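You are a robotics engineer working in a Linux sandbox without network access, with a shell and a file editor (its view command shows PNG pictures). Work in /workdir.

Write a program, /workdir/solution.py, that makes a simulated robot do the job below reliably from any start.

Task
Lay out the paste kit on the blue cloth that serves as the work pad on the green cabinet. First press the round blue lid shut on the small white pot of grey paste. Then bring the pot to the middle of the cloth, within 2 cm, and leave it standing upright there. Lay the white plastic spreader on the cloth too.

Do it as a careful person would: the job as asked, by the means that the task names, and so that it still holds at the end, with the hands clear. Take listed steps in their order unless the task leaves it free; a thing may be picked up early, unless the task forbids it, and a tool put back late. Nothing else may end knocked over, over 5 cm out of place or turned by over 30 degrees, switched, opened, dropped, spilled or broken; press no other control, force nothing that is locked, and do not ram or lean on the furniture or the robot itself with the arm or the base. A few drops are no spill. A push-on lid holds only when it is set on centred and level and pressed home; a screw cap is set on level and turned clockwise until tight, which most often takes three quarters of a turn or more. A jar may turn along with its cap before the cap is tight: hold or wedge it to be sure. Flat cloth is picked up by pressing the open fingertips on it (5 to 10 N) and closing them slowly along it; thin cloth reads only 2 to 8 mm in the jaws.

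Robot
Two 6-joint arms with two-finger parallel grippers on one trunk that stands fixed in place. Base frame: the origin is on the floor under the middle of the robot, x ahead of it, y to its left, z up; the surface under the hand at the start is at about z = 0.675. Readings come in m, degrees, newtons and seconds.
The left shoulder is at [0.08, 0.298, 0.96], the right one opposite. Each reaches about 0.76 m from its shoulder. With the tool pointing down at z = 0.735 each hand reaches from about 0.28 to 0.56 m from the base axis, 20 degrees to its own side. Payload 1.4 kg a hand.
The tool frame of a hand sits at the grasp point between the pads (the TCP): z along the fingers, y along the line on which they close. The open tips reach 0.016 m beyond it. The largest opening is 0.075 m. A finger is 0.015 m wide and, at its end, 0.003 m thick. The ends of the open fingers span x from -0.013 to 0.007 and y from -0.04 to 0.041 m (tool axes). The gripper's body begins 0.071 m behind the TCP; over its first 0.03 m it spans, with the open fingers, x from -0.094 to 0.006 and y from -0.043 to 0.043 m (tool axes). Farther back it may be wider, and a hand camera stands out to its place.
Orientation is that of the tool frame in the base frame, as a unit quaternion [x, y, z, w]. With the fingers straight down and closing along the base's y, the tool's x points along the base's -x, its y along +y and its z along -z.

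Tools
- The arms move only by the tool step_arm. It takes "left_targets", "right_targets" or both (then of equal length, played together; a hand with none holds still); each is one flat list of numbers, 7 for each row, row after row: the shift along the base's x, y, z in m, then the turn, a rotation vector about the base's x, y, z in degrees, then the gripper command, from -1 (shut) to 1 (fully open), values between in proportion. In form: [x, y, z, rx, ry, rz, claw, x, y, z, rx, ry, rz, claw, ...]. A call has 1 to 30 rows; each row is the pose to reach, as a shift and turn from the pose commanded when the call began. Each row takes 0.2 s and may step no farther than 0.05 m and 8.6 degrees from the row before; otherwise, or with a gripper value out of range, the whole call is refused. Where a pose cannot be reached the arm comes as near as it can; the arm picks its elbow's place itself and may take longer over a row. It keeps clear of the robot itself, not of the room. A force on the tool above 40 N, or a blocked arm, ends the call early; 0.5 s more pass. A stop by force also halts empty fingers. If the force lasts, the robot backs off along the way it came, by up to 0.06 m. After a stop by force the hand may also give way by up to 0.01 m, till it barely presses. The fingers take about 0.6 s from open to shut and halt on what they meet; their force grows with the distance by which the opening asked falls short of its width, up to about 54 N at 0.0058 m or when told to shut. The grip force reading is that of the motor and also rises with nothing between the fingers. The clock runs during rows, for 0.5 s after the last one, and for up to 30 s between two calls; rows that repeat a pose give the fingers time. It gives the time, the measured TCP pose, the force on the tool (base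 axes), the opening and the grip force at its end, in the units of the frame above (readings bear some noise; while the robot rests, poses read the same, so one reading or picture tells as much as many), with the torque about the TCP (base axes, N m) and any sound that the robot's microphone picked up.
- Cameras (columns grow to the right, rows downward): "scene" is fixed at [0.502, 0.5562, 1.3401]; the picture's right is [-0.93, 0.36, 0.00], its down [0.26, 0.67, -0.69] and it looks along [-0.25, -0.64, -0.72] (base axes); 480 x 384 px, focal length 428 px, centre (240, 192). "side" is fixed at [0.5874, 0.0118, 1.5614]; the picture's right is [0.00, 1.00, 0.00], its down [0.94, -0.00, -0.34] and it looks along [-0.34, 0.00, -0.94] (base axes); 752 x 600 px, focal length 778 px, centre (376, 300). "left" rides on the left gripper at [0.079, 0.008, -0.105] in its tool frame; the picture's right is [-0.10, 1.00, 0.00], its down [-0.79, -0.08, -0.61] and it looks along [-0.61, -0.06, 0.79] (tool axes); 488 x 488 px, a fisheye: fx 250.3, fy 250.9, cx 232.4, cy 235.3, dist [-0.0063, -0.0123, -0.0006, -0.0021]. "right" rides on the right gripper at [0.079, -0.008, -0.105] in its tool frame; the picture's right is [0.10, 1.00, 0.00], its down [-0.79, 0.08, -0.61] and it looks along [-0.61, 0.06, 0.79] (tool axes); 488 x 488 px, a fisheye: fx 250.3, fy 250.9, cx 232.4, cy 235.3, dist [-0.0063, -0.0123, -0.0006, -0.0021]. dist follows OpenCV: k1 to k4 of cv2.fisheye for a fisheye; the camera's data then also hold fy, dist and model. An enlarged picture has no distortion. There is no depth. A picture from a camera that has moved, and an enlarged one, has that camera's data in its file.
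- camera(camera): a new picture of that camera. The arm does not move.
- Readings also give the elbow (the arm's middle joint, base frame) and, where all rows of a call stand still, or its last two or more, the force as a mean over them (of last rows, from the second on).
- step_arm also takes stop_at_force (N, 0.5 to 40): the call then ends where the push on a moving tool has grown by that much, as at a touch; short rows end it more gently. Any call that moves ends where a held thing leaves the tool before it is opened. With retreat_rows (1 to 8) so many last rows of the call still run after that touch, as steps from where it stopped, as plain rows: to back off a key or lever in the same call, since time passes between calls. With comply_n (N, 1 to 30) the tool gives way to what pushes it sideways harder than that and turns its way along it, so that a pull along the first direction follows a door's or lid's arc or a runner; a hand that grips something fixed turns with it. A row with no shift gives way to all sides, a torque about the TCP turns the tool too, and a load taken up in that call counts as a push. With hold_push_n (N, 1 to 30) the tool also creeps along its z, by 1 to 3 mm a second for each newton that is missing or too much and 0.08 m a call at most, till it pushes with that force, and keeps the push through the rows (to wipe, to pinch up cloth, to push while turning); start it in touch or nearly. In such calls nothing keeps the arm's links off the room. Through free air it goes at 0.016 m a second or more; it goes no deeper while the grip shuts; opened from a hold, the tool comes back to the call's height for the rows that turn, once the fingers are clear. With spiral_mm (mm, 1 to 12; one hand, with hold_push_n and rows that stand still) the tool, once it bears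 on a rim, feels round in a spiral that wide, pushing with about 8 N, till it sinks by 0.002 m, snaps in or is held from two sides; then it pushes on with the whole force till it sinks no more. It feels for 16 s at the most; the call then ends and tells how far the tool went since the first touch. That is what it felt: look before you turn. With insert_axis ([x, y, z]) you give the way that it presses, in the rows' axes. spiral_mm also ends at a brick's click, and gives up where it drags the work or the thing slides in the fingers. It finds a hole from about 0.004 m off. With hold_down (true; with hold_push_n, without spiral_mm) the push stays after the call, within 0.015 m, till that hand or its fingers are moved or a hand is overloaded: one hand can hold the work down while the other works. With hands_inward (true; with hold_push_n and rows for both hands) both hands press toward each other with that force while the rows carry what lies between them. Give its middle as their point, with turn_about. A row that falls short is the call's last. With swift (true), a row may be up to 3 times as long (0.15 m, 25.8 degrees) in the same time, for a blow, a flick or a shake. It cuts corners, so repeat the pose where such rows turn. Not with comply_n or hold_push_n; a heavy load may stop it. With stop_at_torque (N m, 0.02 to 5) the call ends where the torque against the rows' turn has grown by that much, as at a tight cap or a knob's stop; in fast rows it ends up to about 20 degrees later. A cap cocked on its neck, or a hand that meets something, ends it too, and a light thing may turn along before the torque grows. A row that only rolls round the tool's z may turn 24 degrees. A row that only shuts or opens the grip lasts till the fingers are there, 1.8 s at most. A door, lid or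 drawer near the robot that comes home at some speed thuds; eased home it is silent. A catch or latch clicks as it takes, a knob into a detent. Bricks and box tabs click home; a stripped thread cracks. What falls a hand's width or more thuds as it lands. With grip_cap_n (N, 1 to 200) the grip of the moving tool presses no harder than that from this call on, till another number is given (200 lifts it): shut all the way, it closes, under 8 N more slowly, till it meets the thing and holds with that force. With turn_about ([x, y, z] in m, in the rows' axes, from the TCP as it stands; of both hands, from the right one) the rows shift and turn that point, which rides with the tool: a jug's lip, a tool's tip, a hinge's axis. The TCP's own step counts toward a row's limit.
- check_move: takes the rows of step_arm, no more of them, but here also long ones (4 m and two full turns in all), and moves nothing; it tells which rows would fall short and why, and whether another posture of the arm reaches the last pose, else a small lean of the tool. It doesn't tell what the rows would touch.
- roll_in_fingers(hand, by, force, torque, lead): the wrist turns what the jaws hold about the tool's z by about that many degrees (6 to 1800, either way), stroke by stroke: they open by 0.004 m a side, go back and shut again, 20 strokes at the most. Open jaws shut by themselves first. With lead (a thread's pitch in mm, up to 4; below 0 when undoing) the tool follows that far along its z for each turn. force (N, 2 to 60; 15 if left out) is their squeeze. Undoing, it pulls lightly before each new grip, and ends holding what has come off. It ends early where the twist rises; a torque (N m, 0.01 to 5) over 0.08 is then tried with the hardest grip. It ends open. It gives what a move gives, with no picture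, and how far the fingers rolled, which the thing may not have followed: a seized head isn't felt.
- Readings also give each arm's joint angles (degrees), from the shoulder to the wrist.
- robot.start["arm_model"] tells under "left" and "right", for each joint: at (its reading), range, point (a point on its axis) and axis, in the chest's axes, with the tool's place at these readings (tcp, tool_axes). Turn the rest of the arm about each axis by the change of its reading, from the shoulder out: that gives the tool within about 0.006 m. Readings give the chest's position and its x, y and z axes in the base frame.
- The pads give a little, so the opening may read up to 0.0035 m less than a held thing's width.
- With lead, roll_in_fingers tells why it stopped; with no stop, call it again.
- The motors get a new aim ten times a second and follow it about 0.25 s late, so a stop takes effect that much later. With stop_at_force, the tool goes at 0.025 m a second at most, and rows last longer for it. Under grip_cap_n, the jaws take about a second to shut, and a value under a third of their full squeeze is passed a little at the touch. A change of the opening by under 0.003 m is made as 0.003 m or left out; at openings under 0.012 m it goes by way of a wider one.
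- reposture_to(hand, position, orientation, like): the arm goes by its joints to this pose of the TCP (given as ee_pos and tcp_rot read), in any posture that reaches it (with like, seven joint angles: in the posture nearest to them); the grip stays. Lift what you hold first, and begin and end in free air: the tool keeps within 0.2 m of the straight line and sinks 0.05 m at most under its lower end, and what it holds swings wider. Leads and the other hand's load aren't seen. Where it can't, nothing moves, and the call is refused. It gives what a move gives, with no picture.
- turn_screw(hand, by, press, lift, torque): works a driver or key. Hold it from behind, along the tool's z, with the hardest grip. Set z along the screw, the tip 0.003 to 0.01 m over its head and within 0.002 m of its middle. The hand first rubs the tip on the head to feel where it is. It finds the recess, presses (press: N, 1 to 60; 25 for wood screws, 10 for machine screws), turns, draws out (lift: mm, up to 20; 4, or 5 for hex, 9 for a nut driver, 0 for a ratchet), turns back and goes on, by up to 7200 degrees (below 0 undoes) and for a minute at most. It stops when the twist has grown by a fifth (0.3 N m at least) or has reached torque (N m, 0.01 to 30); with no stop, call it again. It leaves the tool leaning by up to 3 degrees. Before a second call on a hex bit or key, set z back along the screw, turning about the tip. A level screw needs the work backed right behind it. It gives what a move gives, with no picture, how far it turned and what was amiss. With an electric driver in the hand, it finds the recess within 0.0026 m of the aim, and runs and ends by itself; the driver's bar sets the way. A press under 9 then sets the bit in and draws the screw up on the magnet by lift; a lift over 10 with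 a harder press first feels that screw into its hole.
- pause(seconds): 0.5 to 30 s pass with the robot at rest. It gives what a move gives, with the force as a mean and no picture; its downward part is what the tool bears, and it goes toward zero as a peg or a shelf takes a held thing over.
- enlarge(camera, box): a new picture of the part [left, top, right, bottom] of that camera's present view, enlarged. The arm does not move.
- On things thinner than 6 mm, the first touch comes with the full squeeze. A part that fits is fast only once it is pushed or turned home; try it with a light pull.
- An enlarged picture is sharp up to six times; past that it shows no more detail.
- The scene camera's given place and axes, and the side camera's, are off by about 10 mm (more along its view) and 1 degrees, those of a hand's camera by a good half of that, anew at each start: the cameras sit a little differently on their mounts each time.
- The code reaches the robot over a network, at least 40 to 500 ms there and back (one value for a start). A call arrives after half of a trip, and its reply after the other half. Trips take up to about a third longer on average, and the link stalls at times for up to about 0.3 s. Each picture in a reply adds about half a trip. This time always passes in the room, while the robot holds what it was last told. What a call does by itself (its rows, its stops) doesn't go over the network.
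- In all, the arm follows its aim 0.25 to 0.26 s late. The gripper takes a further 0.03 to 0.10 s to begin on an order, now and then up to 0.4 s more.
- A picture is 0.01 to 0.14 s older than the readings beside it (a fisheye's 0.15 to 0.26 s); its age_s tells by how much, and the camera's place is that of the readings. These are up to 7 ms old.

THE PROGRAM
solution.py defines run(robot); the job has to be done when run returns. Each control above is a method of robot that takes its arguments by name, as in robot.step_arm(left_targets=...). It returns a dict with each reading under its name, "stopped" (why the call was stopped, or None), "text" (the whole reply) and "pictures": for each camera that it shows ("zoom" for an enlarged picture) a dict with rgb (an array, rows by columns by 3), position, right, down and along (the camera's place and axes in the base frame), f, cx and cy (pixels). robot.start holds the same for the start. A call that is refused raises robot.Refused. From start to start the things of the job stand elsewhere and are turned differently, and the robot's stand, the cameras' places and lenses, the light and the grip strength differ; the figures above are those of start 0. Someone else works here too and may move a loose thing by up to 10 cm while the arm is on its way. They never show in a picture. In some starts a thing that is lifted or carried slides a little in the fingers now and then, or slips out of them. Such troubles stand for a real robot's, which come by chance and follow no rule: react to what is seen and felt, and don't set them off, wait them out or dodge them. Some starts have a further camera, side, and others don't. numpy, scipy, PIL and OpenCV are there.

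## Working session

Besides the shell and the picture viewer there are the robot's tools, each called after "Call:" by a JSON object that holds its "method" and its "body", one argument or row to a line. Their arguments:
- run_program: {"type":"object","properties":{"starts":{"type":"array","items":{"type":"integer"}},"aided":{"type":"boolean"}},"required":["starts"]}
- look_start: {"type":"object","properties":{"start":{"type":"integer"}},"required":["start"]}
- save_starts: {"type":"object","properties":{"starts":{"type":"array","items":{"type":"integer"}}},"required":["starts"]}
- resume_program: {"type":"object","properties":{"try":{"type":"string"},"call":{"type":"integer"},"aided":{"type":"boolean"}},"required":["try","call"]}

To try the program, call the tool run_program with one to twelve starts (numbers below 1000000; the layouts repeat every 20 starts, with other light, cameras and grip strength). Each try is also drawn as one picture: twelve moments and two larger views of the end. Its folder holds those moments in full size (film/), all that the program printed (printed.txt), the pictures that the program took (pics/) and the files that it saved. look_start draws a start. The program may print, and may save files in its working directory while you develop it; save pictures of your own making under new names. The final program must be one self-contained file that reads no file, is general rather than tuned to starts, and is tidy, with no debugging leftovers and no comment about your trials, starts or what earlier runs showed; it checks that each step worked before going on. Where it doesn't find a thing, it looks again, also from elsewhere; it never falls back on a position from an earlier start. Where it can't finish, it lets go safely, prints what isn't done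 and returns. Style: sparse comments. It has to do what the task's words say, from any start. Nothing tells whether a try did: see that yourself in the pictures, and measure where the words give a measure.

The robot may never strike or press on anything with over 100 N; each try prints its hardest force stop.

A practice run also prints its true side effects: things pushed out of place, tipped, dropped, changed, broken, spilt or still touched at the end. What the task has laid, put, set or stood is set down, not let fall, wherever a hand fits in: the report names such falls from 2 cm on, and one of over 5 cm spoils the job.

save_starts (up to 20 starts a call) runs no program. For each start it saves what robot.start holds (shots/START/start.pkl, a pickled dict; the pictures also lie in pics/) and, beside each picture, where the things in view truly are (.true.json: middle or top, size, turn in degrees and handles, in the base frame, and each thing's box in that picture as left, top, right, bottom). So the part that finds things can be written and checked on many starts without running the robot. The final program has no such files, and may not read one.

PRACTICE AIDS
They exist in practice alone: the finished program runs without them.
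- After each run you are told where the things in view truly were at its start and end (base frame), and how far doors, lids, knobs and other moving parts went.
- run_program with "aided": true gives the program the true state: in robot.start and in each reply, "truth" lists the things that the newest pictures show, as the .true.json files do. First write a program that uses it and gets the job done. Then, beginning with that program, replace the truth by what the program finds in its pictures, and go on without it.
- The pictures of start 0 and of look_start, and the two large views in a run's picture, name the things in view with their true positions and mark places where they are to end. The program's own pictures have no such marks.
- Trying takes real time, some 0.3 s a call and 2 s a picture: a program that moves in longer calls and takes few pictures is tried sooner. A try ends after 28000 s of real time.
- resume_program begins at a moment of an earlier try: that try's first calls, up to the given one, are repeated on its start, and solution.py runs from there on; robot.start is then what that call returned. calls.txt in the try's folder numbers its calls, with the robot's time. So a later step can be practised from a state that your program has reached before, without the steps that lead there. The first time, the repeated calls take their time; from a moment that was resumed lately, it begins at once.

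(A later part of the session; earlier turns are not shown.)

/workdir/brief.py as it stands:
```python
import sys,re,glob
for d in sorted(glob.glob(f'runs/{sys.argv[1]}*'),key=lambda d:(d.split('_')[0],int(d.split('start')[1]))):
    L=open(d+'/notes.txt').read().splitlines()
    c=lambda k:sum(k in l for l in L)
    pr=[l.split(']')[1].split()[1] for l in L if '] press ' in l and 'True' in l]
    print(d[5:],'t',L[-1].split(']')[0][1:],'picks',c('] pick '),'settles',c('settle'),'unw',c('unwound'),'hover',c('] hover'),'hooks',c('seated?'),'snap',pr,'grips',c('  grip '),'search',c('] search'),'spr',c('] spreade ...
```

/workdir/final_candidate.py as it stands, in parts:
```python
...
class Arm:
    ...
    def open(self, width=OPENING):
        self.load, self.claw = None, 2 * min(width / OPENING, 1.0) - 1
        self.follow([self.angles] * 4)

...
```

```bash
cd /workdir && python3 brief.py 024 | cut -c1-130; cat > margins.py <<'E'
import glob,re,sys,numpy as np
num=lambda s:[float(x) for x in re.findall(r'-?\d+\.?\d*(?:e-?\d+)?',s)]
M={}
def add(k,v,d): M.setdefault(k,[]).append((round(v,2),d))
for d in sorted(sum((glob.glob(f'runs/{p}*') for p in sys.argv[1:]),[])):
    T=re.sub(r'\n ',' ',open(d+'/notes.txt').read()); r=d[5:].replace('_start','/')
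    for l in T.splitlines():
        B=re.findall(r'\[([^\]]*)\]',l); tag=r+':'+B[0].split()[0] if B else r
        if '  measure' in l: add('measure '+l.split('measure ')[1].split(' [')[0],max(num(B[3])),tag)
        elif '  grasp' in l: add('grasp',max(num(B[3])),tag)
        elif 'seated?' in l:
            g=num(B[1]); add('seated share',num(l.split(']')[2].split('[')[0])[0],tag); add('seated -z',-g[2],tag); add('seated -span',-np.hypot(*g[:2]),tag)
        elif 'follows?' in l:
            add('follows share',num(l.split(']')[2].split('|')[0])[0],tag); add('follows -dist',-np.linalg.norm(num(B[1])),tag)
for k,v in M.items(): print(k,len(v),' '.join(f'{a}@{b}' for a,b in sorted(v)[:6]))
E
python3 margins.py 019 020 021 024
```

```text
024_start22 t 67 104.8 picks 2 settles 7 unw 0 hover 2 hooks 1 snap ['9'] grips 2 search 3 spr 2 surv 6 notips 0 TROUBLE [] []
024_start24 t 98 179.4 picks 5 settles 21 unw 0 hover 2 hooks 1 snap ['9'] grips 3 search 3 spr 2 surv 8 notips 0 TROUBLE [] []
024_start26 t 96 146.5 picks 4 settles 12 unw 0 hover 2 hooks 1 snap ['12'] grips 3 search 3 spr 2 surv 8 notips 1 TROUBLE [] []
024_start33 t 98 185.1 picks 4 settles 18 unw 0 hover 2 hooks 1 snap ['12'] grips 3 search 3 spr 2 surv 4 notips 1 TROUBLE [] []
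024_start39 t 74 120.6 picks 2 settles 12 unw 0 hover 3 hooks 1 snap ['9'] grips 2 search 3 spr 3 surv 6 notips 1 TROUBLE [] []
024_start7884 t 95 152.0 picks 4 settles 15 unw 0 hover 2 hooks 1 snap ['12'] grips 3 search 3 spr 2 surv 8 notips 0 TROUBLE [] []
measure lid 93 0.88@024/24:13 0.88@024/7884:11 0.9@024/24:9 0.91@020/105:9 0.92@020/102:11 0.92@020/108:13
measure pot 93 0.0@019/10:27 0.46@019/11:13 0.85@019/4:74 0.88@021/115:23 0.9@021/131:15 0.92@021/126:21
grasp 202 0.56@021/115:69 0.56@021/131:52 0.57@024/7884:53 0.58@021/124:59 0.59@019/47:31 0.59@021/126:54
seated share 36 0.81@020/100:22 0.81@020/109:21 0.81@024/22:20 0.83@020/103:22 0.83@020/105:24 0.85@021/114:19
seated -z 36 -13.7@020/104:21 -13.7@021/130:20 -13.6@021/113:19 -13.6@021/124:23 -13.5@020/106:29 -13.5@020/111:22
seated -span 36 -3.23@024/39:26 -2.94@021/119:20 -2.72@024/24:24 -2.24@024/33:22 -2.21@020/107:21 -2.15@024/7884:24
follows share 36 0.75@020/103:26 0.75@020/109:25 0.77@020/100:27 0.77@024/22:24 0.79@020/105:28 0.81@019/47:29
follows -dist 36 -1.55@024/33:28 -1.51@021/115:34 -1.4@024/39:30 -1.36@020/107:26 -1.33@021/130:25 -1.21@024/24:29
measure shut pot 75 0.59@021/126:49 0.6@019/4:139 0.61@024/33:48 0.64@024/24:53 0.65@024/26:47 0.67@021/113:42
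```

```bash
cd /workdir && ls && cat build.py && wc -l src/*.py
```

```text
brief.py
build.py
ex2.py
ex3.py
ex4.py
exlib.py
final_candidate.py
fits.pkl
kin.py
kinlib.py
lag.py
margins.py
mont.py
pics
rep.py
runs
shots
solution.py
src
src_v1
src_v2
src_v3
start0
stats.py
summ.py
t1.py
t10.py
t11.py
t12.py
t13.py
t14.py
t15.py
t16.py
t17.py
t18.py
t19.py
t2.py
t3.py
t4.py
t5.py
t6.py
t7.py
t8.py
t9.py
v
vis0.py
import sys
dev = len(sys.argv) > 1
s = ''.join(open(f'/workdir/src/{n}.py').read() for n in ['a_vision','b_arm','c_job'] + ['z_dev']*dev)
if not dev: s = ''.join(l for l in s.splitlines(True) if not l.rstrip().endswith('# dev'))
compile(s,'solution.py','exec')
open('/workdir/solution.py','w').write(s)
print(len(s.splitlines()),'lines')
  362 src/a_vision.py
  312 src/b_arm.py
  454 src/c_job.py
   89 src/z_dev.py
 1217 total
```

```bash
cd /workdir && cat src/c_job.py
```

```text
# ---------------------------------------------------------------- the job

HOVER, CARRY = 0.05, 0.028
HOOK_TILT, HOOK_GAP = 16, 0.006
HOOKED, SEATED = 0.0145, 0.014
HANDLE_WIDTH, HANDLE_OFFSET, HANDLE_OPENING = 0.010, 0.012, 0.036
FROM_NEAR, FROM_AFAR = (8, 4, 3), (35, 20, 10, 5, 3, 3)
POT_WALL = (POT_BELOW_LID, (FOOT, FLANK))
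EDGES = {"lid": [(LID, (FOOT, BACK_RIM, FLANK))],
         "pot": [(POT, (FOOT, FLANK))],
         "shut pot": [(LID_HOME, (FOOT, BACK_RIM, FLANK)), POT_WALL]}


def find(view, name):
    return find_spreader(view) if name == "spreader" else find_round(view, name)


def best_of(fits):
    return max(fits, key=lambda fit: fit[1])


def swings_around(view, thing, yaw):
    """Turns of the hand about a round thing, those first that grip it squarely and have room for the fingers."""
    def drawback(swing):
        spots = grid([0, OPENING / 2 + 0.002, 0], (0.009, 0.005), 0.002).reshape(-1, 3)
        spots = np.vstack([spots, -spots]) @ turn(UP, yaw + swing).T
        blocked = 1 - is_ground(view.at(thing.base + spots)).mean()
        return round(4 * blocked) + int(16 * abs(thing.axis @ level_vector(yaw + swing + 90)))

    return sorted((0, 25, -25, 50, -50, 75, -75), key=drawback)


class Job:
    def __init__(self, robot):
        self.robot = robot
        self.arms = [Arm(robot, "left"), Arm(robot, "right")]
        self.fixed = [name for name in ("side", "scene") if name in robot.start["pictures"]]
        self.fixed = dev.cameras(self.fixed)  # dev
        dev.note("cameras", list(robot.start["pictures"]))  # dev
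        dev.choose(self)  # dev
        self.places, self.cloth = {}, None
        self.grasp, self.taken_from = None, None

    # ---- looking

    def park(self, but=None):
        for arm in self.arms:
            if arm is not but:
                arm.park()

    def views(self, first=None):
        """Pictures of the worktop: from the hand at work, the fixed cameras, then hands that move about."""
        if first:
            yield first.look(close=False)
            if first.load:
                self.carry_back(first)
        self.park()
        for name in self.fixed:
            yield View(self.robot.camera(camera=name)["pictures"][name])
        for arm in self.arms:
            yield arm.look(close=False)
        for arm in self.arms:
            if not arm.load:
                for inward, distance in ((35, 0.28), (15, 0.38), (45, 0.38)):
                    arm.stand_off(inward, distance)
                    yield arm.look(close=False)
                arm.park()

    def search(self, name, arm=None):
        for view in self.views(arm):
            found = find(view, name)
            if found is not None:
                dev.note("search", name, getattr(found, "middle", found), dev.true(name))  # dev
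                self.park(but=arm)
                return found
        raise Trouble(f"the {name} is nowhere to be seen")

    def survey(self, name):
        """Place the cloth and a round thing together, from the pictures that show both."""
        sightings = []
        for count, view in enumerate(self.views(), 1):
            cloth = find_cloth(view)
            view.table += CLOTH_THICK * (name == "shut pot")
            place = find_round(view, name)
            if cloth and place is not None:
                sightings.append((cloth, place, cloth.weight * (1.0 if count <= len(self.fixed) else 0.2)))
                dev.note("survey", count, name, (cloth.middle - place) * 1000, cloth.weight, "true", (dev.true("cloth") - dev.true(name)) * 1000)  # dev
            if count >= len(self.fixed) and sum(weight for _, _, weight in sightings) > 0.15:
                break
        if not sightings:
            raise Trouble(f"no picture shows both the cloth and the {name}")
        cloths, places, weights = zip(*sightings)
        self.cloth = cloths[np.argmax(weights)]._replace(middle=np.average([c.middle for c in cloths], 0, weights))
        left_at = self.places.get(name)
        self.places[name] = np.average(places, 0, weights)
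        if left_at is not None:
            self.anchor(name, left_at)
        return self.places[name]

    def anchor(self, name, place):
        """Take the cameras' error out of the cloth's place, once a hand has measured the thing seen with it."""
        error = flat(place - self.places[name])
        if span(error) < 0.045:
            self.cloth = self.cloth._replace(middle=self.cloth.middle + error)
            self.places[name] = self.places[name] + error
        dev.note("anchor", name, error * 1000, "cloth off", (self.cloth.middle - dev.true("cloth")) * 1000)  # dev

    def measure(self, arm, view, name, near, axis=UP):
        """The exact pose of a round thing that stands near a point, or None."""
        lean = 1e-3 if name == "pot" else 0.03 if arm.levelled else 0.1
        foot = find_round(view, name, arm.on_table(near), 0.07)
        foot = near if foot is None else foot
        fits = [fit_round(view, guess, EDGES[name], lean) for guess in (Round(foot, UP), Round(near, axis))]
        if name != "pot" and best_of(fits)[1] < 0.75:
            fits += [fit_round(view, guess, EDGES[name], 0.3, FROM_AFAR) for guess in askew(view, name, foot)]
        thing, share = best_of(fits)
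        dev.note("  measure", name, (thing.base - dev.true(name)) * 1000, np.degrees(thing.axis[:2]), np.array([f[1] for f in fits]), "from near", (near - thing.base) * 1000)  # dev
        if share < 0.5 or not -0.02 < thing.base[2] - arm.table < 0.035:
            return None
        if name == "lid" or not arm.levelled:
            thing = arm.level_by(thing)
            arm.place(view)
        return thing

    def measure_grasp(self, arm, view):
        """See how the lid, or the shut pot, now sits in the fingers."""
        expected = in_world(arm.pose, self.grasp)
        fits = [fit_round(view, expected, EDGES[arm.load], 0.1, reaches) for reaches in (FROM_NEAR, FROM_AFAR)]
        thing, share = best_of(fits)
        dev.note("  grasp", (thing.base - expected.base) * 1000, np.degrees(thing.axis - expected.axis), np.array([f[1] for f in fits]))  # dev
        if share < 0.5:
            raise Trouble(f"the {arm.load} does not sit in the fingers as it should")
        self.grasp = in_tool(arm.pose, thing)
        return thing

    # ---- handling

    def arm_for(self, source, target):
        def effort(arm):
            can = arm.reaches(arm.tip_at(source, arm.pitch_for(source)))
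            return not can, max(arm.distance(source), arm.distance(target))

        arm = min(self.arms, key=effort)
        self.park(but=arm)
        return arm

    def pick_round(self, arm, name, *later, most_pitch=MOST_PITCH, force=40):
        """Take a round thing by its sides, pitched so as to reach the later places too; gives how it stood."""
        thing, swing, shape = Round(arm.on_table(self.places[name]), UP), None, SHAPES[name][-1]
        grip_height = shape.top - 0.0075

        def grip_point():
            ahead = level_vector(arm.bearing(thing.base) + (swing or 0))
            low_side = shape.radius * abs(thing.axis @ np.cross(UP, ahead))
            return thing.base + thing.axis * grip_height - UP * low_side - ahead * 0.003

        for count in range(10):
            pitch, yaw = arm.pitch_for(thing.base, *later, most=most_pitch), arm.bearing(thing.base)
            if swing is None:
                height = HOVER if arm.mounts else HOVER + 0.012 * (count % 4)
                arm.rise(HOVER + grip_height)
                arm.move(arm.tip_at(arm.toward(grip_point() + UP * height, pitch), pitch))
            else:
                if swing:
                    arm.move(arm.tip_at(flat(grip_point()) + UP * arm.tip[2], pitch, yaw + swing))
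                free = arm.settle(arm.tip_at(grip_point(), pitch, yaw + swing))
            view = arm.look()
            thing = self.measure(arm, view, name, *thing)
            if thing is None:
                arm.rise(HOVER + grip_height)
                thing, swing = Round(arm.on_table(self.search(name, arm)), UP), None
                continue
            miss = grip_point() - arm.tip
            dev.note("pick", name, pitch, swing, miss * 1000, "true", (dev.true(name) - arm.tip) * 1000)  # dev
            if swing is None:
                if span(miss) < 0.02 and arm.mounts:
                    swings = swings_around(view, thing, yaw)
                    swing = next((s for s in swings if arm.reaches(arm.tip_at(thing.base, pitch, yaw + s))), 0)
            elif span(miss) > 0.01:
                swing = None
            elif span(miss) < 0.0035 and (-0.002 if free else -0.006) < miss[2] < 0.002:
                self.anchor(name, thing.base)
                del self.places[name]
                base, axis = in_tool(arm.pose, thing)
                self.grasp, self.taken_from = Round(base * [1, 0, 1], axis), arm.pose
                arm.grip(name, 2 * shape.radius - 0.001, force)
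                arm.rise(arm.height + CARRY)
                return thing
        raise Trouble(f"the hand did not get to the {name}")

    def held_pitch(self):
        return angle(self.grasp.axis, -UP)

    def holding_at(self, arm, base, tilt=0.0):
        """The pose that puts the held round thing here, level or with its near edge tilted down."""
        axes = tool_axes(arm.bearing(base), self.held_pitch())
        axes = turn(np.cross(arm.outward(base), UP), tilt) @ upright(axes @ self.grasp.axis) @ axes
        return Pose(base - axes @ self.grasp.base, axes)

    def put_down(self, arm, goal, opening):
        arm.settle(shifted(goal, UP * 0.012), 0.002, 0.01)
        arm.lower(goal)
        arm.open(opening)
        arm.move(shifted(arm.pose, UP * HOVER), 0.008)

    def set_aside(self, arm, nearer):
        """Set the held round thing down on the bare worktop, about this much nearer to the robot."""
        base, axis = in_world(arm.pose, self.grasp)
        shift = find_room(arm.look(close=False), base - arm.outward(base) * nearer) - base
        goal = shifted(arm.pose, shift + UP * LID.radius * span(axis))
        arm.move(shifted(arm.pose, flat(shift)), 0.015)
        self.put_down(arm, goal, OPENING)

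    def carry_back(self, arm):
        over = shifted(self.taken_from, UP * CARRY)
        arm.rise(over.at[2] - arm.table - 0.015)
        arm.move(over, 0.015)

    def let_go(self):
        """Set down whatever is held where it came from, and lift the hands."""
        for arm in self.arms:
            if arm.parked:
                continue
            if arm.load:
                with self.trying():
                    self.carry_back(arm)
                    arm.lower(self.taken_from)
            with self.trying():
                arm.open(max(arm.width + 0.02, HANDLE_OPENING))
                arm.rise(0.08)
                arm.open()

    @contextlib.contextmanager
    def trying(self):
        try:
            yield
        except (Trouble, self.robot.Refused, np.linalg.LinAlgError) as trouble:
            print(f"Trouble: {trouble}")
            dev.note("TROUBLE", trouble)  # dev

    def attempt(self, step):
        for _ in range(7):
            with self.trying():
                step()
                return True
            self.let_go()
        return False

    # ---- first step: the lid

    def shut_pot(self):
        lid = self.survey("lid")
        if "pot" not in self.places:
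            self.places["pot"] = self.search("pot")
        arm = self.arm_for(lid, self.places["pot"])
        lid = self.pick_round(arm, "lid", self.places["pot"], self.cloth.middle)
        if angle(lid.axis, UP) > 6:
            self.set_aside(arm, 0.04)
            raise Trouble("the lid lay askew")
        if lid.base[2] > arm.table + 0.008 and self.pot_hangs_on(arm):
            return
        for deeper in (0.0, 0.0015, -0.0015, 0.003):
            if self.hook_lid_on(arm, self.hover_over_pot(arm), deeper):
                self.press_lid(arm)
            arm.rise(0.038)
            if self.pot_hangs_on(arm):
                return
        raise Trouble("the lid did not go home")

    def hook_pose(self, arm, pot, height, ahead, tilt=HOOK_TILT):
        """The held lid's near edge at this height on the pot, and this much beyond the centred place."""
        outward = arm.outward(pot)
        edge = pot + outward * (ahead - LID.radius) + UP * height
        return self.holding_at(arm, edge + turn(np.cross(outward, UP), tilt) @ outward * LID.radius, tilt)

    def hover_over_pot(self, arm):
        """Bring the lid, tilted, just over the pot's rim; gives the pot's foot."""
        pot, sure = arm.on_table(self.places["pot"]), False
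        for _ in range(8):
            if sure:
                arm.settle(self.hook_pose(arm, pot, 0.026, -HOOK_GAP))
            else:
                arm.rise(CARRY + 0.006)
                arm.move(self.hook_pose(arm, pot, 0.031, 0.005), 0.015)
            view = arm.look()
            self.measure_grasp(arm, view)
            thing = self.measure(arm, view, "pot", pot)
            if thing is None:
                self.places["pot"] = self.search("pot", arm)
                pot, sure = arm.on_table(self.places["pot"]), False
                continue
            self.places["pot"] = pot = thing.base
            if not arm.reaches(self.hook_pose(arm, pot, SEATED, 0.005, 0)):
                self.let_go()
                self.pick_round(arm, "pot", most_pitch=FAR_PITCH, force=20)
                self.set_aside(arm, 0.09)
                raise Trouble("the pot had to be brought within reach")
            miss = self.hook_pose(arm, pot, 0.026, -HOOK_GAP).at - arm.pose.at
            dev.note("hover", miss * 1000, dev.gap())  # dev
            if np.linalg.norm(miss) < 0.004:
                return pot
            sure = span(miss) < 0.025
        raise Trouble("the lid did not get over the pot")

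    def hook_lid_on(self, arm, pot, deeper):
        """Catch the pot's rim in the lid's low edge, so that the pot centres itself, and level the lid."""
        arm.snapped = False
        arm.settle(self.hook_pose(arm, pot, HOOKED - deeper, -HOOK_GAP), 0.002, 0.002)
        dev.note("hook down", dev.gap())  # dev
        arm.move(self.hook_pose(arm, pot, HOOKED - deeper, 0.004), 0.002)
        dev.note("hook swept", (arm.pose.at - self.hook_pose(arm, pot, HOOKED, 0.004).at) * 1000, dev.gap())  # dev
        # A hand that leans at the wrist rises or sinks, unread, as its pitch changes.
        height = SEATED - 0.0045 - deeper - 0.057 * arm.lean[0, 2]
        arm.move(self.hook_pose(arm, pot, height, 0.010, 0), 0.004)
        dev.note("hook level", height * 1000, (arm.pose.at - self.hook_pose(arm, pot, SEATED, 0.01, 0).at) * 1000, dev.gap())  # dev
        arm.press(self.grasp.base, 3)
        view = arm.look()
        lid = self.measure_grasp(arm, view)
        thing, share = fit_round(view, Round(flat(lid.base) + UP * pot[2], UP), [POT_WALL], 1e-3)
        gap = lid.base - thing.base
        dev.note("seated?", gap * 1000, share, np.degrees(lid.axis[:2]), dev.gap(), arm.snapped)  # dev
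        if share < 0.5:
            return False
        self.places["pot"] = thing.base
        return gap[2] < SEATED + 0.0025 and span(gap) < 0.004

    def press_lid(self, arm):
        """Press ever harder till the lid snaps; an arm that gives out first draws the pot nearer."""
        for _ in range(2):
            for force in range(9, 31, 3):
                pressed = arm.press(self.grasp.base, force)
                dev.note("press", force, arm.snapped, arm.force, dev.gap())  # dev
                if arm.snapped or (pressed and force == 30):
                    return
                if not pressed:
                    break
            arm.move(shifted(arm.pose, -arm.outward(arm.tip) * 0.04), 0.005)
            self.places["pot"] = arm.on_table(in_world(arm.pose, self.grasp).base)

    def pot_hangs_on(self, arm):
        """The lid is home if the pot has come up with it."""
        view = arm.look()
        lid = self.measure_grasp(arm, view)
        pot = Round(lid.base - lid.axis * LID_HOME.bottom, lid.axis)
        fitted, share = fit_round(view, pot, [POT_WALL], 1e-3, (6, 3, 3))
        dev.note("follows?", (fitted.base - pot.base) * 1000, share, dev.gap())  # dev
        if share < 0.5 or np.linalg.norm(fitted.base - pot.base) > 0.004 or pot.base[2] < arm.table + 0.008:
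            return False
        arm.load, self.grasp = "shut pot", in_tool(arm.pose, pot)
        self.taken_from = self.holding_at(arm, arm.on_table(pot.base))
        return True

    # ---- second step: the pot

    def centre_pot(self):
        for arm in self.arms:
            if arm.load:
                self.stand_pot(arm)
        for tolerance in (0.010, 0.012, 0.015, 0.015):
            pot = self.survey("shut pot")
            if span(self.cloth.middle - pot) < tolerance:
                return
            arm = self.arm_for(pot, self.cloth.middle)
            self.pick_round(arm, "shut pot", self.cloth.middle)
            self.stand_pot(arm)
        raise Trouble("the pot did not get to the middle of the cloth")

    def stand_pot(self, arm):
        """Set the pot down on the cloth's middle, or as near to it as this arm gets."""
        goal = arm.toward(arm.on_table(self.cloth.middle) + UP * CLOTH_THICK, self.held_pitch())
        arm.move(self.holding_at(arm, goal + UP * (CARRY - CLOTH_THICK)), 0.015)
        with self.trying():
            self.measure_grasp(arm, arm.look())
        self.put_down(arm, self.holding_at(arm, goal - arm.outward(goal) * 0.003), OPENING)
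        pot = self.measure(arm, arm.look(), "shut pot", goal)
        if pot is None or angle(pot.axis, UP) > 10:
            raise Trouble("the pot is not seen to stand")
        self.places["shut pot"] = pot.base

    # ---- third step: the spreader

    def lay_spreader(self):
        stick = self.search("spreader")
        if stick.on_cloth:
            return
        arm = self.arm_for(stick.middle, stick.middle)
        spot = self.spot_for_spreader(arm, stick.middle)
        self.pick_spreader(arm, stick.middle, arm.pitch_for(spot))
        pitch = angle(arm.pose.axes[:, 2], -UP)
        spot = arm.toward(arm.on_table(spot) + UP * CLOTH_THICK, pitch)
        arm.move(arm.tip_at(spot + UP * (CARRY - CLOTH_THICK), pitch), 0.015)
        self.put_down(arm, arm.tip_at(spot, pitch), HANDLE_OPENING - 0.01)
        arm.open()
        if not self.search("spreader", arm).on_cloth:
            raise Trouble("the spreader does not lie wholly on the cloth")

    def spot_for_spreader(self, arm, source):
        """A place on the cloth that is clear of its edges and of the pot, and easy to reach."""
        def merit(spot):
            body = spot + np.linspace(-1, 1, 9)[:, None] * arm.outward(spot) * (SPREADER_LENGTH / 2 + HANDLE_OFFSET)
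            from_edges = CLOTH_SIDE / 2 - np.abs((body - self.cloth.middle) @ self.cloth.axes.T).max()
            from_pot = np.linalg.norm(flat(body - self.places["shut pot"]), axis=1).min() - LID.radius - 0.015
            return min(from_edges, from_pot, 0.04) - max(arm.distance(spot) - 0.57, 0) - 0.05 * span(spot - source)

        return max(grid(self.cloth.middle, CLOTH_SIDE / 2, 0.01).reshape(-1, 3), key=merit)

    def handle_grasp(self, arm, stick, pitch):
        """The hand at the spreader's handle, closing across it, or as nearly so as it can."""
        point = stick.middle - stick.along * HANDLE_OFFSET
        bearing = arm.bearing(point)
        swing = (heading(stick.along) - bearing + 90) % 180 - 90
        for skew, lean in itertools.product((0, 15, 30), (pitch, MOST_PITCH, 0)):
            pose = arm.tip_at(point, lean, bearing + swing - skew * np.sign(swing))
            if arm.reaches(pose):
                return pose
        raise Trouble("the spreader is out of reach")

    def pick_spreader(self, arm, place, pitch):
        goal = None
        for _ in range(8):
            if goal is None:
                point = arm.on_table(place) + UP * (HOVER + 0.02)
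                arm.move(arm.tip_at(arm.toward(point, MOST_PITCH), arm.pitch_for(point)))
                stick = find_spreader(arm.look(close=False), place, 0.13)
            else:
                arm.move(shifted(goal, UP * 0.035))
                stick = find_spreader(arm.look(), place)
            if stick is None:
                place, goal = self.search("spreader", arm).middle, None
                continue
            place, close, goal = stick.middle, goal is not None, self.handle_grasp(arm, stick, pitch)
            dev.note("spreader", (stick.middle - dev.true("spreader")) * 1000, heading(stick.along), dev.truth.get("plastic paste spreader", {}).get("yaw"), (goal.at - arm.pose.at) * 1000, np.degrees(rotvec(goal.axes @ arm.pose.axes.T)))  # dev
            if close and span(goal.at - arm.pose.at) < 0.01 and angle(goal.axes[:, 1], arm.pose.axes[:, 1]) < 8:
                arm.open(HANDLE_OPENING)
                arm.settle(shifted(goal, UP * 0.012), 0.002)
                arm.lower(goal)
                self.taken_from = arm.pose
                arm.grip("spreader", HANDLE_WIDTH, 25)
                arm.rise(arm.height + CARRY)
                return
        raise Trouble("the hand did not get to the spreader")


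def run(robot):
    job = Job(robot)
    steps = [(job.shut_pot, "press the lid shut"), (job.centre_pot, "stand the pot on the middle of the cloth"),
             (job.lay_spreader, "lay the spreader on the cloth"), (job.centre_pot, "check the pot's place")]
    while steps and job.attempt(steps[0][0]):
        steps.pop(0)
    with job.trying():
        job.park()
    print("Not done: " + "; ".join(what for _, what in steps) if steps else "Done.")
```

```bash
cd /workdir && cat src/a_vision.py
```

```text
"""Press the lid on the paste pot, stand the pot on the middle of the cloth, lay the spreader by it."""
import contextlib
import itertools
from collections import namedtuple

import cv2
import numpy as np
from scipy import ndimage
from scipy.spatial.transform import Rotation

UP = np.array([0.0, 0.0, 1.0])
TABLE = 0.675
CLOTH_SIDE, CLOTH_THICK = 0.32, 0.004
SPREADER_LENGTH = 0.105

Cylinder = namedtuple("Cylinder", "colour radius bottom top")
LID = Cylinder("blue", 0.0245, 0.0, 0.010)
POT = Cylinder("white", 0.022, 0.0, 0.020)
LID_HOME = Cylinder("blue", LID.radius, 0.013, 0.023)
POT_BELOW_LID = Cylinder("white", POT.radius, 0.0, 0.010)
SHAPES = {"lid": [LID], "pot": [POT], "shut pot": [POT_BELOW_LID, LID_HOME]}
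FOOT, BACK_RIM, FLANK = range(3)

Round = namedtuple("Round", "base axis")
Stick = namedtuple("Stick", "middle along on_cloth")
Cloth = namedtuple("Cloth", "middle axes weight")


class Trouble(Exception):
    """A step did not work out."""


def unit(v):
    return v / np.maximum(np.linalg.norm(v, axis=-1, keepdims=True), 1e-12)


def flat(v):
    return np.asarray(v, float) * [1, 1, 0]


def span(v):
    return float(np.linalg.norm(flat(v)))


def heading(v):
    return float(np.degrees(np.arctan2(v[1], v[0])))


def level_vector(degrees):
    return np.array([np.cos(np.radians(degrees)), np.sin(np.radians(degrees)), 0.0])


def turn(axis, degrees):
    return Rotation.from_rotvec(np.asarray(axis) * np.radians(degrees)).as_matrix()


def rotvec(matrix):
    return Rotation.from_matrix(matrix).as_rotvec()


def angle(a, b):
    return float(np.degrees(np.arccos(np.clip(unit(a) @ unit(b), -1, 1))))


def upright(axis):
    """The smallest rotation that makes this axis vertical."""
    return turn(unit(np.cross(axis, UP)), angle(axis, UP))


def grid(centre, reach, step):
    xs, ys = (np.arange(c - r, c + r, step) for c, r in zip(centre, np.broadcast_to(reach, 2)))
    return np.stack(np.meshgrid(xs, ys, [centre[2]], indexing="ij"), -1)[:, :, 0]


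def worktop(z, step):
    return grid([0.5, 0.0, z], (0.36, 0.56), step)


# ---------------------------------------------------------------- pictures

class View:
    """A picture with its camera model; `table` is the worktop's height in the camera's frame."""

    def __init__(self, picture, light=150.0):
        self.rgb = np.asarray(picture["rgb"], np.float32)
        self.pos = np.array(picture["position"], float)
        axes = np.array([picture[k] for k in ("right", "down", "along")], float)
        self.axes = Rotation.from_matrix(axes).as_matrix()
        self.focal = np.array([picture["f"], picture.get("fy", picture["f"])])
        self.centre = np.array([picture["cx"], picture["cy"]])
        self.dist = np.array(picture["dist"]) if picture.get("model") == "fisheye" else None
        self.table = TABLE
        green = self.rgb[is_green(self.rgb), 1]
        self.light = float(np.median(green)) if green.size > 5000 else light

    def project(self, points):
        q = (np.asarray(points) - self.pos) @ self.axes.T
        if self.dist is None:
            return q[..., :2] / np.maximum(q[..., 2:], 1e-3) * self.focal + self.centre
        off = np.minimum(np.arctan2(np.linalg.norm(q[..., :2], axis=-1, keepdims=True), q[..., 2:]), 1.45)
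        bent = off * np.polyval(np.r_[self.dist[::-1], 1.0], off * off)
        return unit(q[..., :2]) * bent * self.focal + self.centre

    def at_pixels(self, pixels):
        rows, columns = pixels[..., 1] - 0.5, pixels[..., 0] - 0.5
        return np.stack([ndimage.map_coordinates(self.rgb[..., k], [rows, columns], order=1)
                         for k in range(3)], -1)

    def at(self, points):
        return self.at_pixels(self.project(points))

    def is_white(self, rgb, least=0.45):
        r, g, b = np.moveaxis(rgb, -1, 0)
        return (g > least * self.light) & (r > 0.72 * g) & (r < 1.25 * g) & (b > 0.62 * g) & (b < 1.25 * g)


def is_green(rgb):
    r, g, b = np.moveaxis(rgb, -1, 0)
    return (g > 35) & (r < 0.78 * g) & (b < 0.6 * g)


def is_blue(rgb):
    r, g, b = np.moveaxis(rgb, -1, 0)
    return (b > 45) & (b > 1.15 * g) & (b > 1.55 * r)


def cyan(rgb):
    """What tells the lid's blue from the cloth's."""
    return rgb[..., 1] - 0.7 * rgb[..., 0]


def is_ground(rgb):
    return is_green(rgb) | is_blue(rgb)


def find_round(view, name, near=None, reach=0.03):
    """The foot of the lid, the pot or the shut pot, to a few millimetres."""
    shape = SHAPES[name][-1]
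    spots = worktop(view.table, 0.003) if near is None else grid(near, reach, 0.0015)
    spots = spots.reshape(-1, 3)

    def ring(size, height, degrees):
        front = unit(flat(view.pos - spots))[:, None]
        a = np.radians(degrees)[:, None]
        way = front * np.cos(a) + np.cross(UP, front) * np.sin(a)
        return view.at(spots[:, None] + way * size * shape.radius + UP * height)

    if shape.colour == "blue":
        spots = spots[is_blue(ring(0.85, shape.top, np.array([0, 120, 240]))).sum(1) >= 2]
    else:
        spots = spots[view.is_white(ring(1.0, 0.4 * shape.top, np.array([0])), 0.25)[:, 0]]
    if not len(spots):
        return None
    top = ring(0.85 if shape.colour == "blue" else 0.65, shape.top, np.arange(0, 360, 20))
    front, back = np.arange(-90, 91, 20), np.arange(90, 271, 20)
    around = np.hstack([ring(1.2, 0, front), ring(1.2, shape.top, back)])
    if shape.colour == "blue":
        inner, outer = (is_blue(c) * cyan(c) / view.light for c in (top, around))
        shade = inner.mean(1)
        contrast = shade - np.sort(outer, 1)[:, -8:].mean(1)
        score = contrast * (shade > 0.25) * (is_ground(around).mean(1) > 0.5)
        least = 0.08
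    else:
        wall = ring(1.0, 0.2 * shape.top, front[1:-1])
        hidden = is_blue(top) & (near is not None)
        inner = (view.is_white(top) + 0.8 * hidden).mean(1) * view.is_white(wall, 0.25).mean(1)
        score, least = inner * is_ground(around).mean(1), 0.55
    best = score.argmax()
    if score[best] < (least if near is None else least / 2):
        return None
    peak = (score > 0.93 * score[best]) & (np.linalg.norm(spots - spots[best], axis=1) < 0.012)
    return spots[peak].mean(0)


def askew(view, name, foot):
    """Raised and tilted poses in which a round thing would be seen as if it stood at `foot`."""
    height = SHAPES[name][-1].top
    ray = foot + UP * height - view.pos
    axes = [UP] + [unit(UP + 0.5 * level_vector(degrees)) for degrees in range(0, 360, 60)]
    return [Round(view.pos + ray * (1 + lift / ray[2]) - axis * height, axis)
            for lift in (0.009, 0.018) for axis in axes]


def find_room(view, near):
    """The nearest place on the bare worktop with room for the lid and the open fingers."""
    spots = grid([near[0], near[1], view.table], 0.2, 0.004)
    room = 0.004 * ndimage.distance_transform_edt(np.pad(is_green(view.at(spots)), 1))[1:-1, 1:-1]
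    return min(spots[room >= min(room.max(), 0.048)], key=lambda spot: span(spot - near))


def surround(along):
    """Points just beside and beyond a spreader that lies this way, from its middle."""
    half = SPREADER_LENGTH / 2
    beside = [np.linspace(-0.9, 0.9, 7)[:, None] * half * along + s * 0.015 * np.cross(UP, along) for s in (1, -1)]
    return np.vstack(beside + [s * (half + 0.014) * along for s in (1, -1)])


def find_spreader(view, near=None, reach=0.04):
    """The spreader's middle and the direction from its handle to its blade."""
    z = view.table + 0.004
    spots = worktop(z, 0.003) if near is None else grid([near[0], near[1], z], reach, 0.002)
    colours = view.at(spots)
    in_the_open = ndimage.uniform_filter(is_ground(colours).astype(float), 15) > 0.3
    steep = unit(view.pos - spots)[..., 2] > 0.4
    spots = spots[view.is_white(colours, 0.65) & in_the_open & steep]
    if not len(spots):
        return None
    half = SPREADER_LENGTH / 2
    steps = np.linspace(-0.9, 0.9, 13)[:, None] * half
    best = (0.6, None, None)
    for degrees in range(0, 180, 5):
        along = level_vector(degrees)
        body = view.is_white(view.at(spots[:, None] + steps * along), 0.65).mean(1)
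        score = body * is_ground(view.at(spots[:, None] + surround(along))).mean(1)
        if score.max() > best[0]:
            best = (score.max(), spots[score.argmax()], along)
    _, middle, along = best
    if middle is None:
        return None
    for _ in range(2):
        local = grid([0, 0, 0], (half + 0.012, 0.012), 0.0007)
        points = middle + local[..., :1] * along + local[..., 1:2] * np.cross(UP, along)
        points = points[view.is_white(view.at(points), 0.65)]
        centroid = points.mean(0)
        along = np.linalg.svd(points - centroid, full_matrices=False)[2][0]
        middle = centroid + along * np.percentile((points - centroid) @ along, [1, 99]).mean()
    lengthwise = (points - middle) @ along
    blade_ahead = (lengthwise > 0.6 * half).sum() > (lengthwise < -0.6 * half).sum()
    on_cloth = is_blue(view.at(middle + surround(along))).mean() > 0.95
    return Stick(middle - UP * 0.004, along if blade_ahead else -along, on_cloth)


def find_cloth(view):
    """The square that fits the cloth's edges, where they border on the green top."""
    points = worktop(view.table + CLOTH_THICK / 2, 0.002)
    colours = view.at(points)
    labels, count = ndimage.label(ndimage.binary_opening(is_blue(colours), iterations=2))
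    if not count:
        return None
    sizes = np.bincount(labels.ravel())[1:] * 0.002 ** 2
    if sizes.max() < 0.2 * CLOTH_SIDE ** 2:
        return None
    cloth = ndimage.binary_fill_holes(labels == sizes.argmax() + 1)
    edge = cloth & ~ndimage.binary_erosion(cloth) & ndimage.binary_dilation(is_green(colours), iterations=3)
    if edge.sum() < 60:
        return None
    outward = -unit(np.stack(np.gradient(ndimage.gaussian_filter(cloth.astype(float), 3)), -1)[edge])
    yaw = np.degrees(np.angle(((outward @ [1, 1j]) ** 4).sum())) / 4
    axes = np.array([level_vector(yaw), level_vector(yaw + 90)])
    middle, weight = UP * (view.table + CLOTH_THICK), 1.0
    for axis in axes:
        sides = {s: points[edge][outward @ axis[:2] * s > 0.9] @ axis for s in (1, -1)}
        sides = {s: p for s, p in sides.items() if len(p) >= 25}
        if not sides:
            return None
        guesses = [np.mean(np.percentile(p, [20, 50, 80])) - s * CLOTH_SIDE / 2 for s, p in sides.items()]
        if np.ptp(guesses) > 0.2 * CLOTH_SIDE:
            return None
        middle = middle + axis * np.mean(guesses)
        weight *= 1.0 if len(sides) == 2 else 0.3
    return Cloth(middle, axes, weight * min(1.0, edge.sum() / 500))


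def outline(camera, thing, shape):
    """Points on a cylinder's visible edges, their tangents and what kind of edge each lies on."""
    base, axis = thing
    front = unit(np.cross(np.cross(axis, camera - base), axis))
    side = np.cross(axis, front)
    limb = np.arccos(min(shape.radius / max((camera - base) @ front, 1e-6), 0.99))
    near = np.linspace(-limb, limb, 38)[1:-1]
    far = np.linspace(limb, 2 * np.pi - limb, 46)[1:-1]
    flank = np.tile(np.linspace(shape.bottom, shape.top, 8)[1:-1], 2)
    kinds = np.repeat([FOOT, BACK_RIM, FLANK], [len(near), len(far), len(flank)])
    a = np.r_[near, far, np.repeat([limb, -limb], len(flank) // 2)][:, None]
    z = np.r_[np.full(len(near), shape.bottom), np.full(len(far), shape.top), flank][:, None]
    out = front * np.cos(a) + side * np.sin(a)
    tangents = np.where(kinds[:, None] == FLANK, axis, np.cross(axis, out))
    return base + axis * z + out * shape.radius, tangents, kinds


def find_edges(view, thing, shape, kinds, reach):
    """Where the picture shows the edges near the outline: pixels, outward normals, and which count."""
    points, tangents, kind = outline(view.pos, thing, shape)
    pixels = view.project(points)
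    along = unit(view.project(points + 1e-4 * tangents) - pixels)
    normals = along[:, ::-1] * [1, -1]
    inward = view.project(thing.base + thing.axis * (shape.top + shape.bottom) / 2) - pixels
    normals *= -np.sign((inward * normals).sum(1))[:, None]
    steps = np.arange(-reach - 4, reach + 4.1, 0.5)
    lines = pixels[:, None] + normals[:, None] * steps[:, None]
    rgb = np.mean([view.at_pixels(lines + k * along[:, None]) for k in (-1, 0, 1)], 0)
    r, g, b = np.moveaxis(rgb, -1, 0)
    on_blue = is_blue(rgb[:, -1])[:, None]
    if shape.colour == "blue":
        signal = np.where(on_blue, cyan(rgb), b - 0.35 * g - 0.5 * r)
    else:
        signal = np.where(on_blue, r, b - 0.35 * g)
    drop = -ndimage.gaussian_filter1d(signal, 2.0, axis=1, order=1)
    each, peak = np.arange(len(kind)), drop[:, 8:-8].argmax(1) + 8
    before, top, after = (drop[each, peak + k] for k in (-1, 0, 1))
    offsets = steps[peak] + 0.25 * (before - after) / np.minimum(before - 2 * top + after, -1e-6)
    inside = rgb[each, peak - 6]
    # At a grazing angle the lid's top mirrors the room and loses its blue.
    bluish = inside[:, 2] > np.where(kind == BACK_RIM, 0.9, 1.4) * inside[:, 0]
    own = bluish if shape.colour == "blue" else ~is_ground(inside)
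    wanted = np.isin(kind, kinds)
    found = wanted & own & (top > 1.2) & (top >= before) & (top >= after)
    return pixels + normals * offsets[:, None], normals, found, wanted


def fit_round(view, thing, parts, lean, reaches=(18, 10, 5, 3, 3)):
    """Refine a round thing's pose from its edges; also gives the share of them that agree.

    `parts` pairs each cylinder with the kinds of edge to use, `lean` says how far (rad) the axis may be off.
    """
    first_axis, share = thing.axis, 0.0
    prior = np.diag([30.0, 30.0, 30.0, 1 / lean, 1 / lean]) ** 2
    for reach in reaches:
        edges = [find_edges(view, thing, shape, kinds, reach) for shape, kinds in parts]
        pixels, normals, found, wanted = (np.concatenate(column) for column in zip(*edges))
        if found.sum() < 15:
            return thing, 0.0

        def moved(step):
            return Round(thing.base + step[:3], unit(thing.axis + np.r_[step[3:], 0]))

        def misses(step):
            points = np.vstack([outline(view.pos, moved(step), shape)[0] for shape, _ in parts])
            return ((view.project(points) - pixels) * normals).sum(1)[found]

        for _ in range(4):
            miss = misses(np.zeros(5))
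            slopes = np.stack([(misses(step) - miss) / 1e-5 for step in np.eye(5) * 1e-5], 1)
            spread = max(0.4, 1.5 * np.median(np.abs(miss)))
            weighted = slopes.T / (spread ** 2 + (miss / 1.5) ** 2)
            pull = prior @ np.r_[0, 0, 0, (thing.axis - first_axis)[:2]]
            thing = moved(-np.linalg.solve(weighted @ slopes + prior, weighted @ miss + pull))
        share = (np.abs(miss) < 1.0).sum() / wanted.sum()
    return thing, share


def sight_fingertip(view, tip, forward):
    """The direction in which the camera sees the end of the dark finger that should be near `tip`."""
    ray = unit(tip - view.pos)
    ahead = unit(forward - ray * (forward @ ray))
    steps = np.arange(-0.022, 0.022, 0.0002)
    points = tip + steps[:, None, None] * ahead + steps[None, :, None] * np.cross(ray, ahead)
    rgb = cv2.GaussianBlur(view.at(points), (0, 0), 1.0)
    shade = rgb.max(-1)
    own, behind = np.percentile(shade[:20], 12), np.percentile(shade[len(steps) // 4:], 30)
    grey = (shade < 1.9 * rgb.min(-1) + 10) & (rgb[..., 2] - rgb[..., 0] < 0.16 * behind)
    dark = grey & (shade < min((own + behind) / 2, 1.9 * own))
    labels, _ = ndimage.label(ndimage.binary_opening(dark, iterations=2))
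    entering = labels[0][labels[0] > 0]
    if not len(entering):
        return None
    finger = labels == np.bincount(entering).argmax()
    end = np.nonzero(finger.any(1))[0].max()
    if not (30 < end < len(steps) - 8 and 5 < finger[end - 10].sum() < 35 and finger[end - 30].sum() < 50):
        return None
    column = np.nonzero(finger[end - 7:end - 2])[1].mean()
    return unit(points[end, int(round(column))] - view.pos)
```

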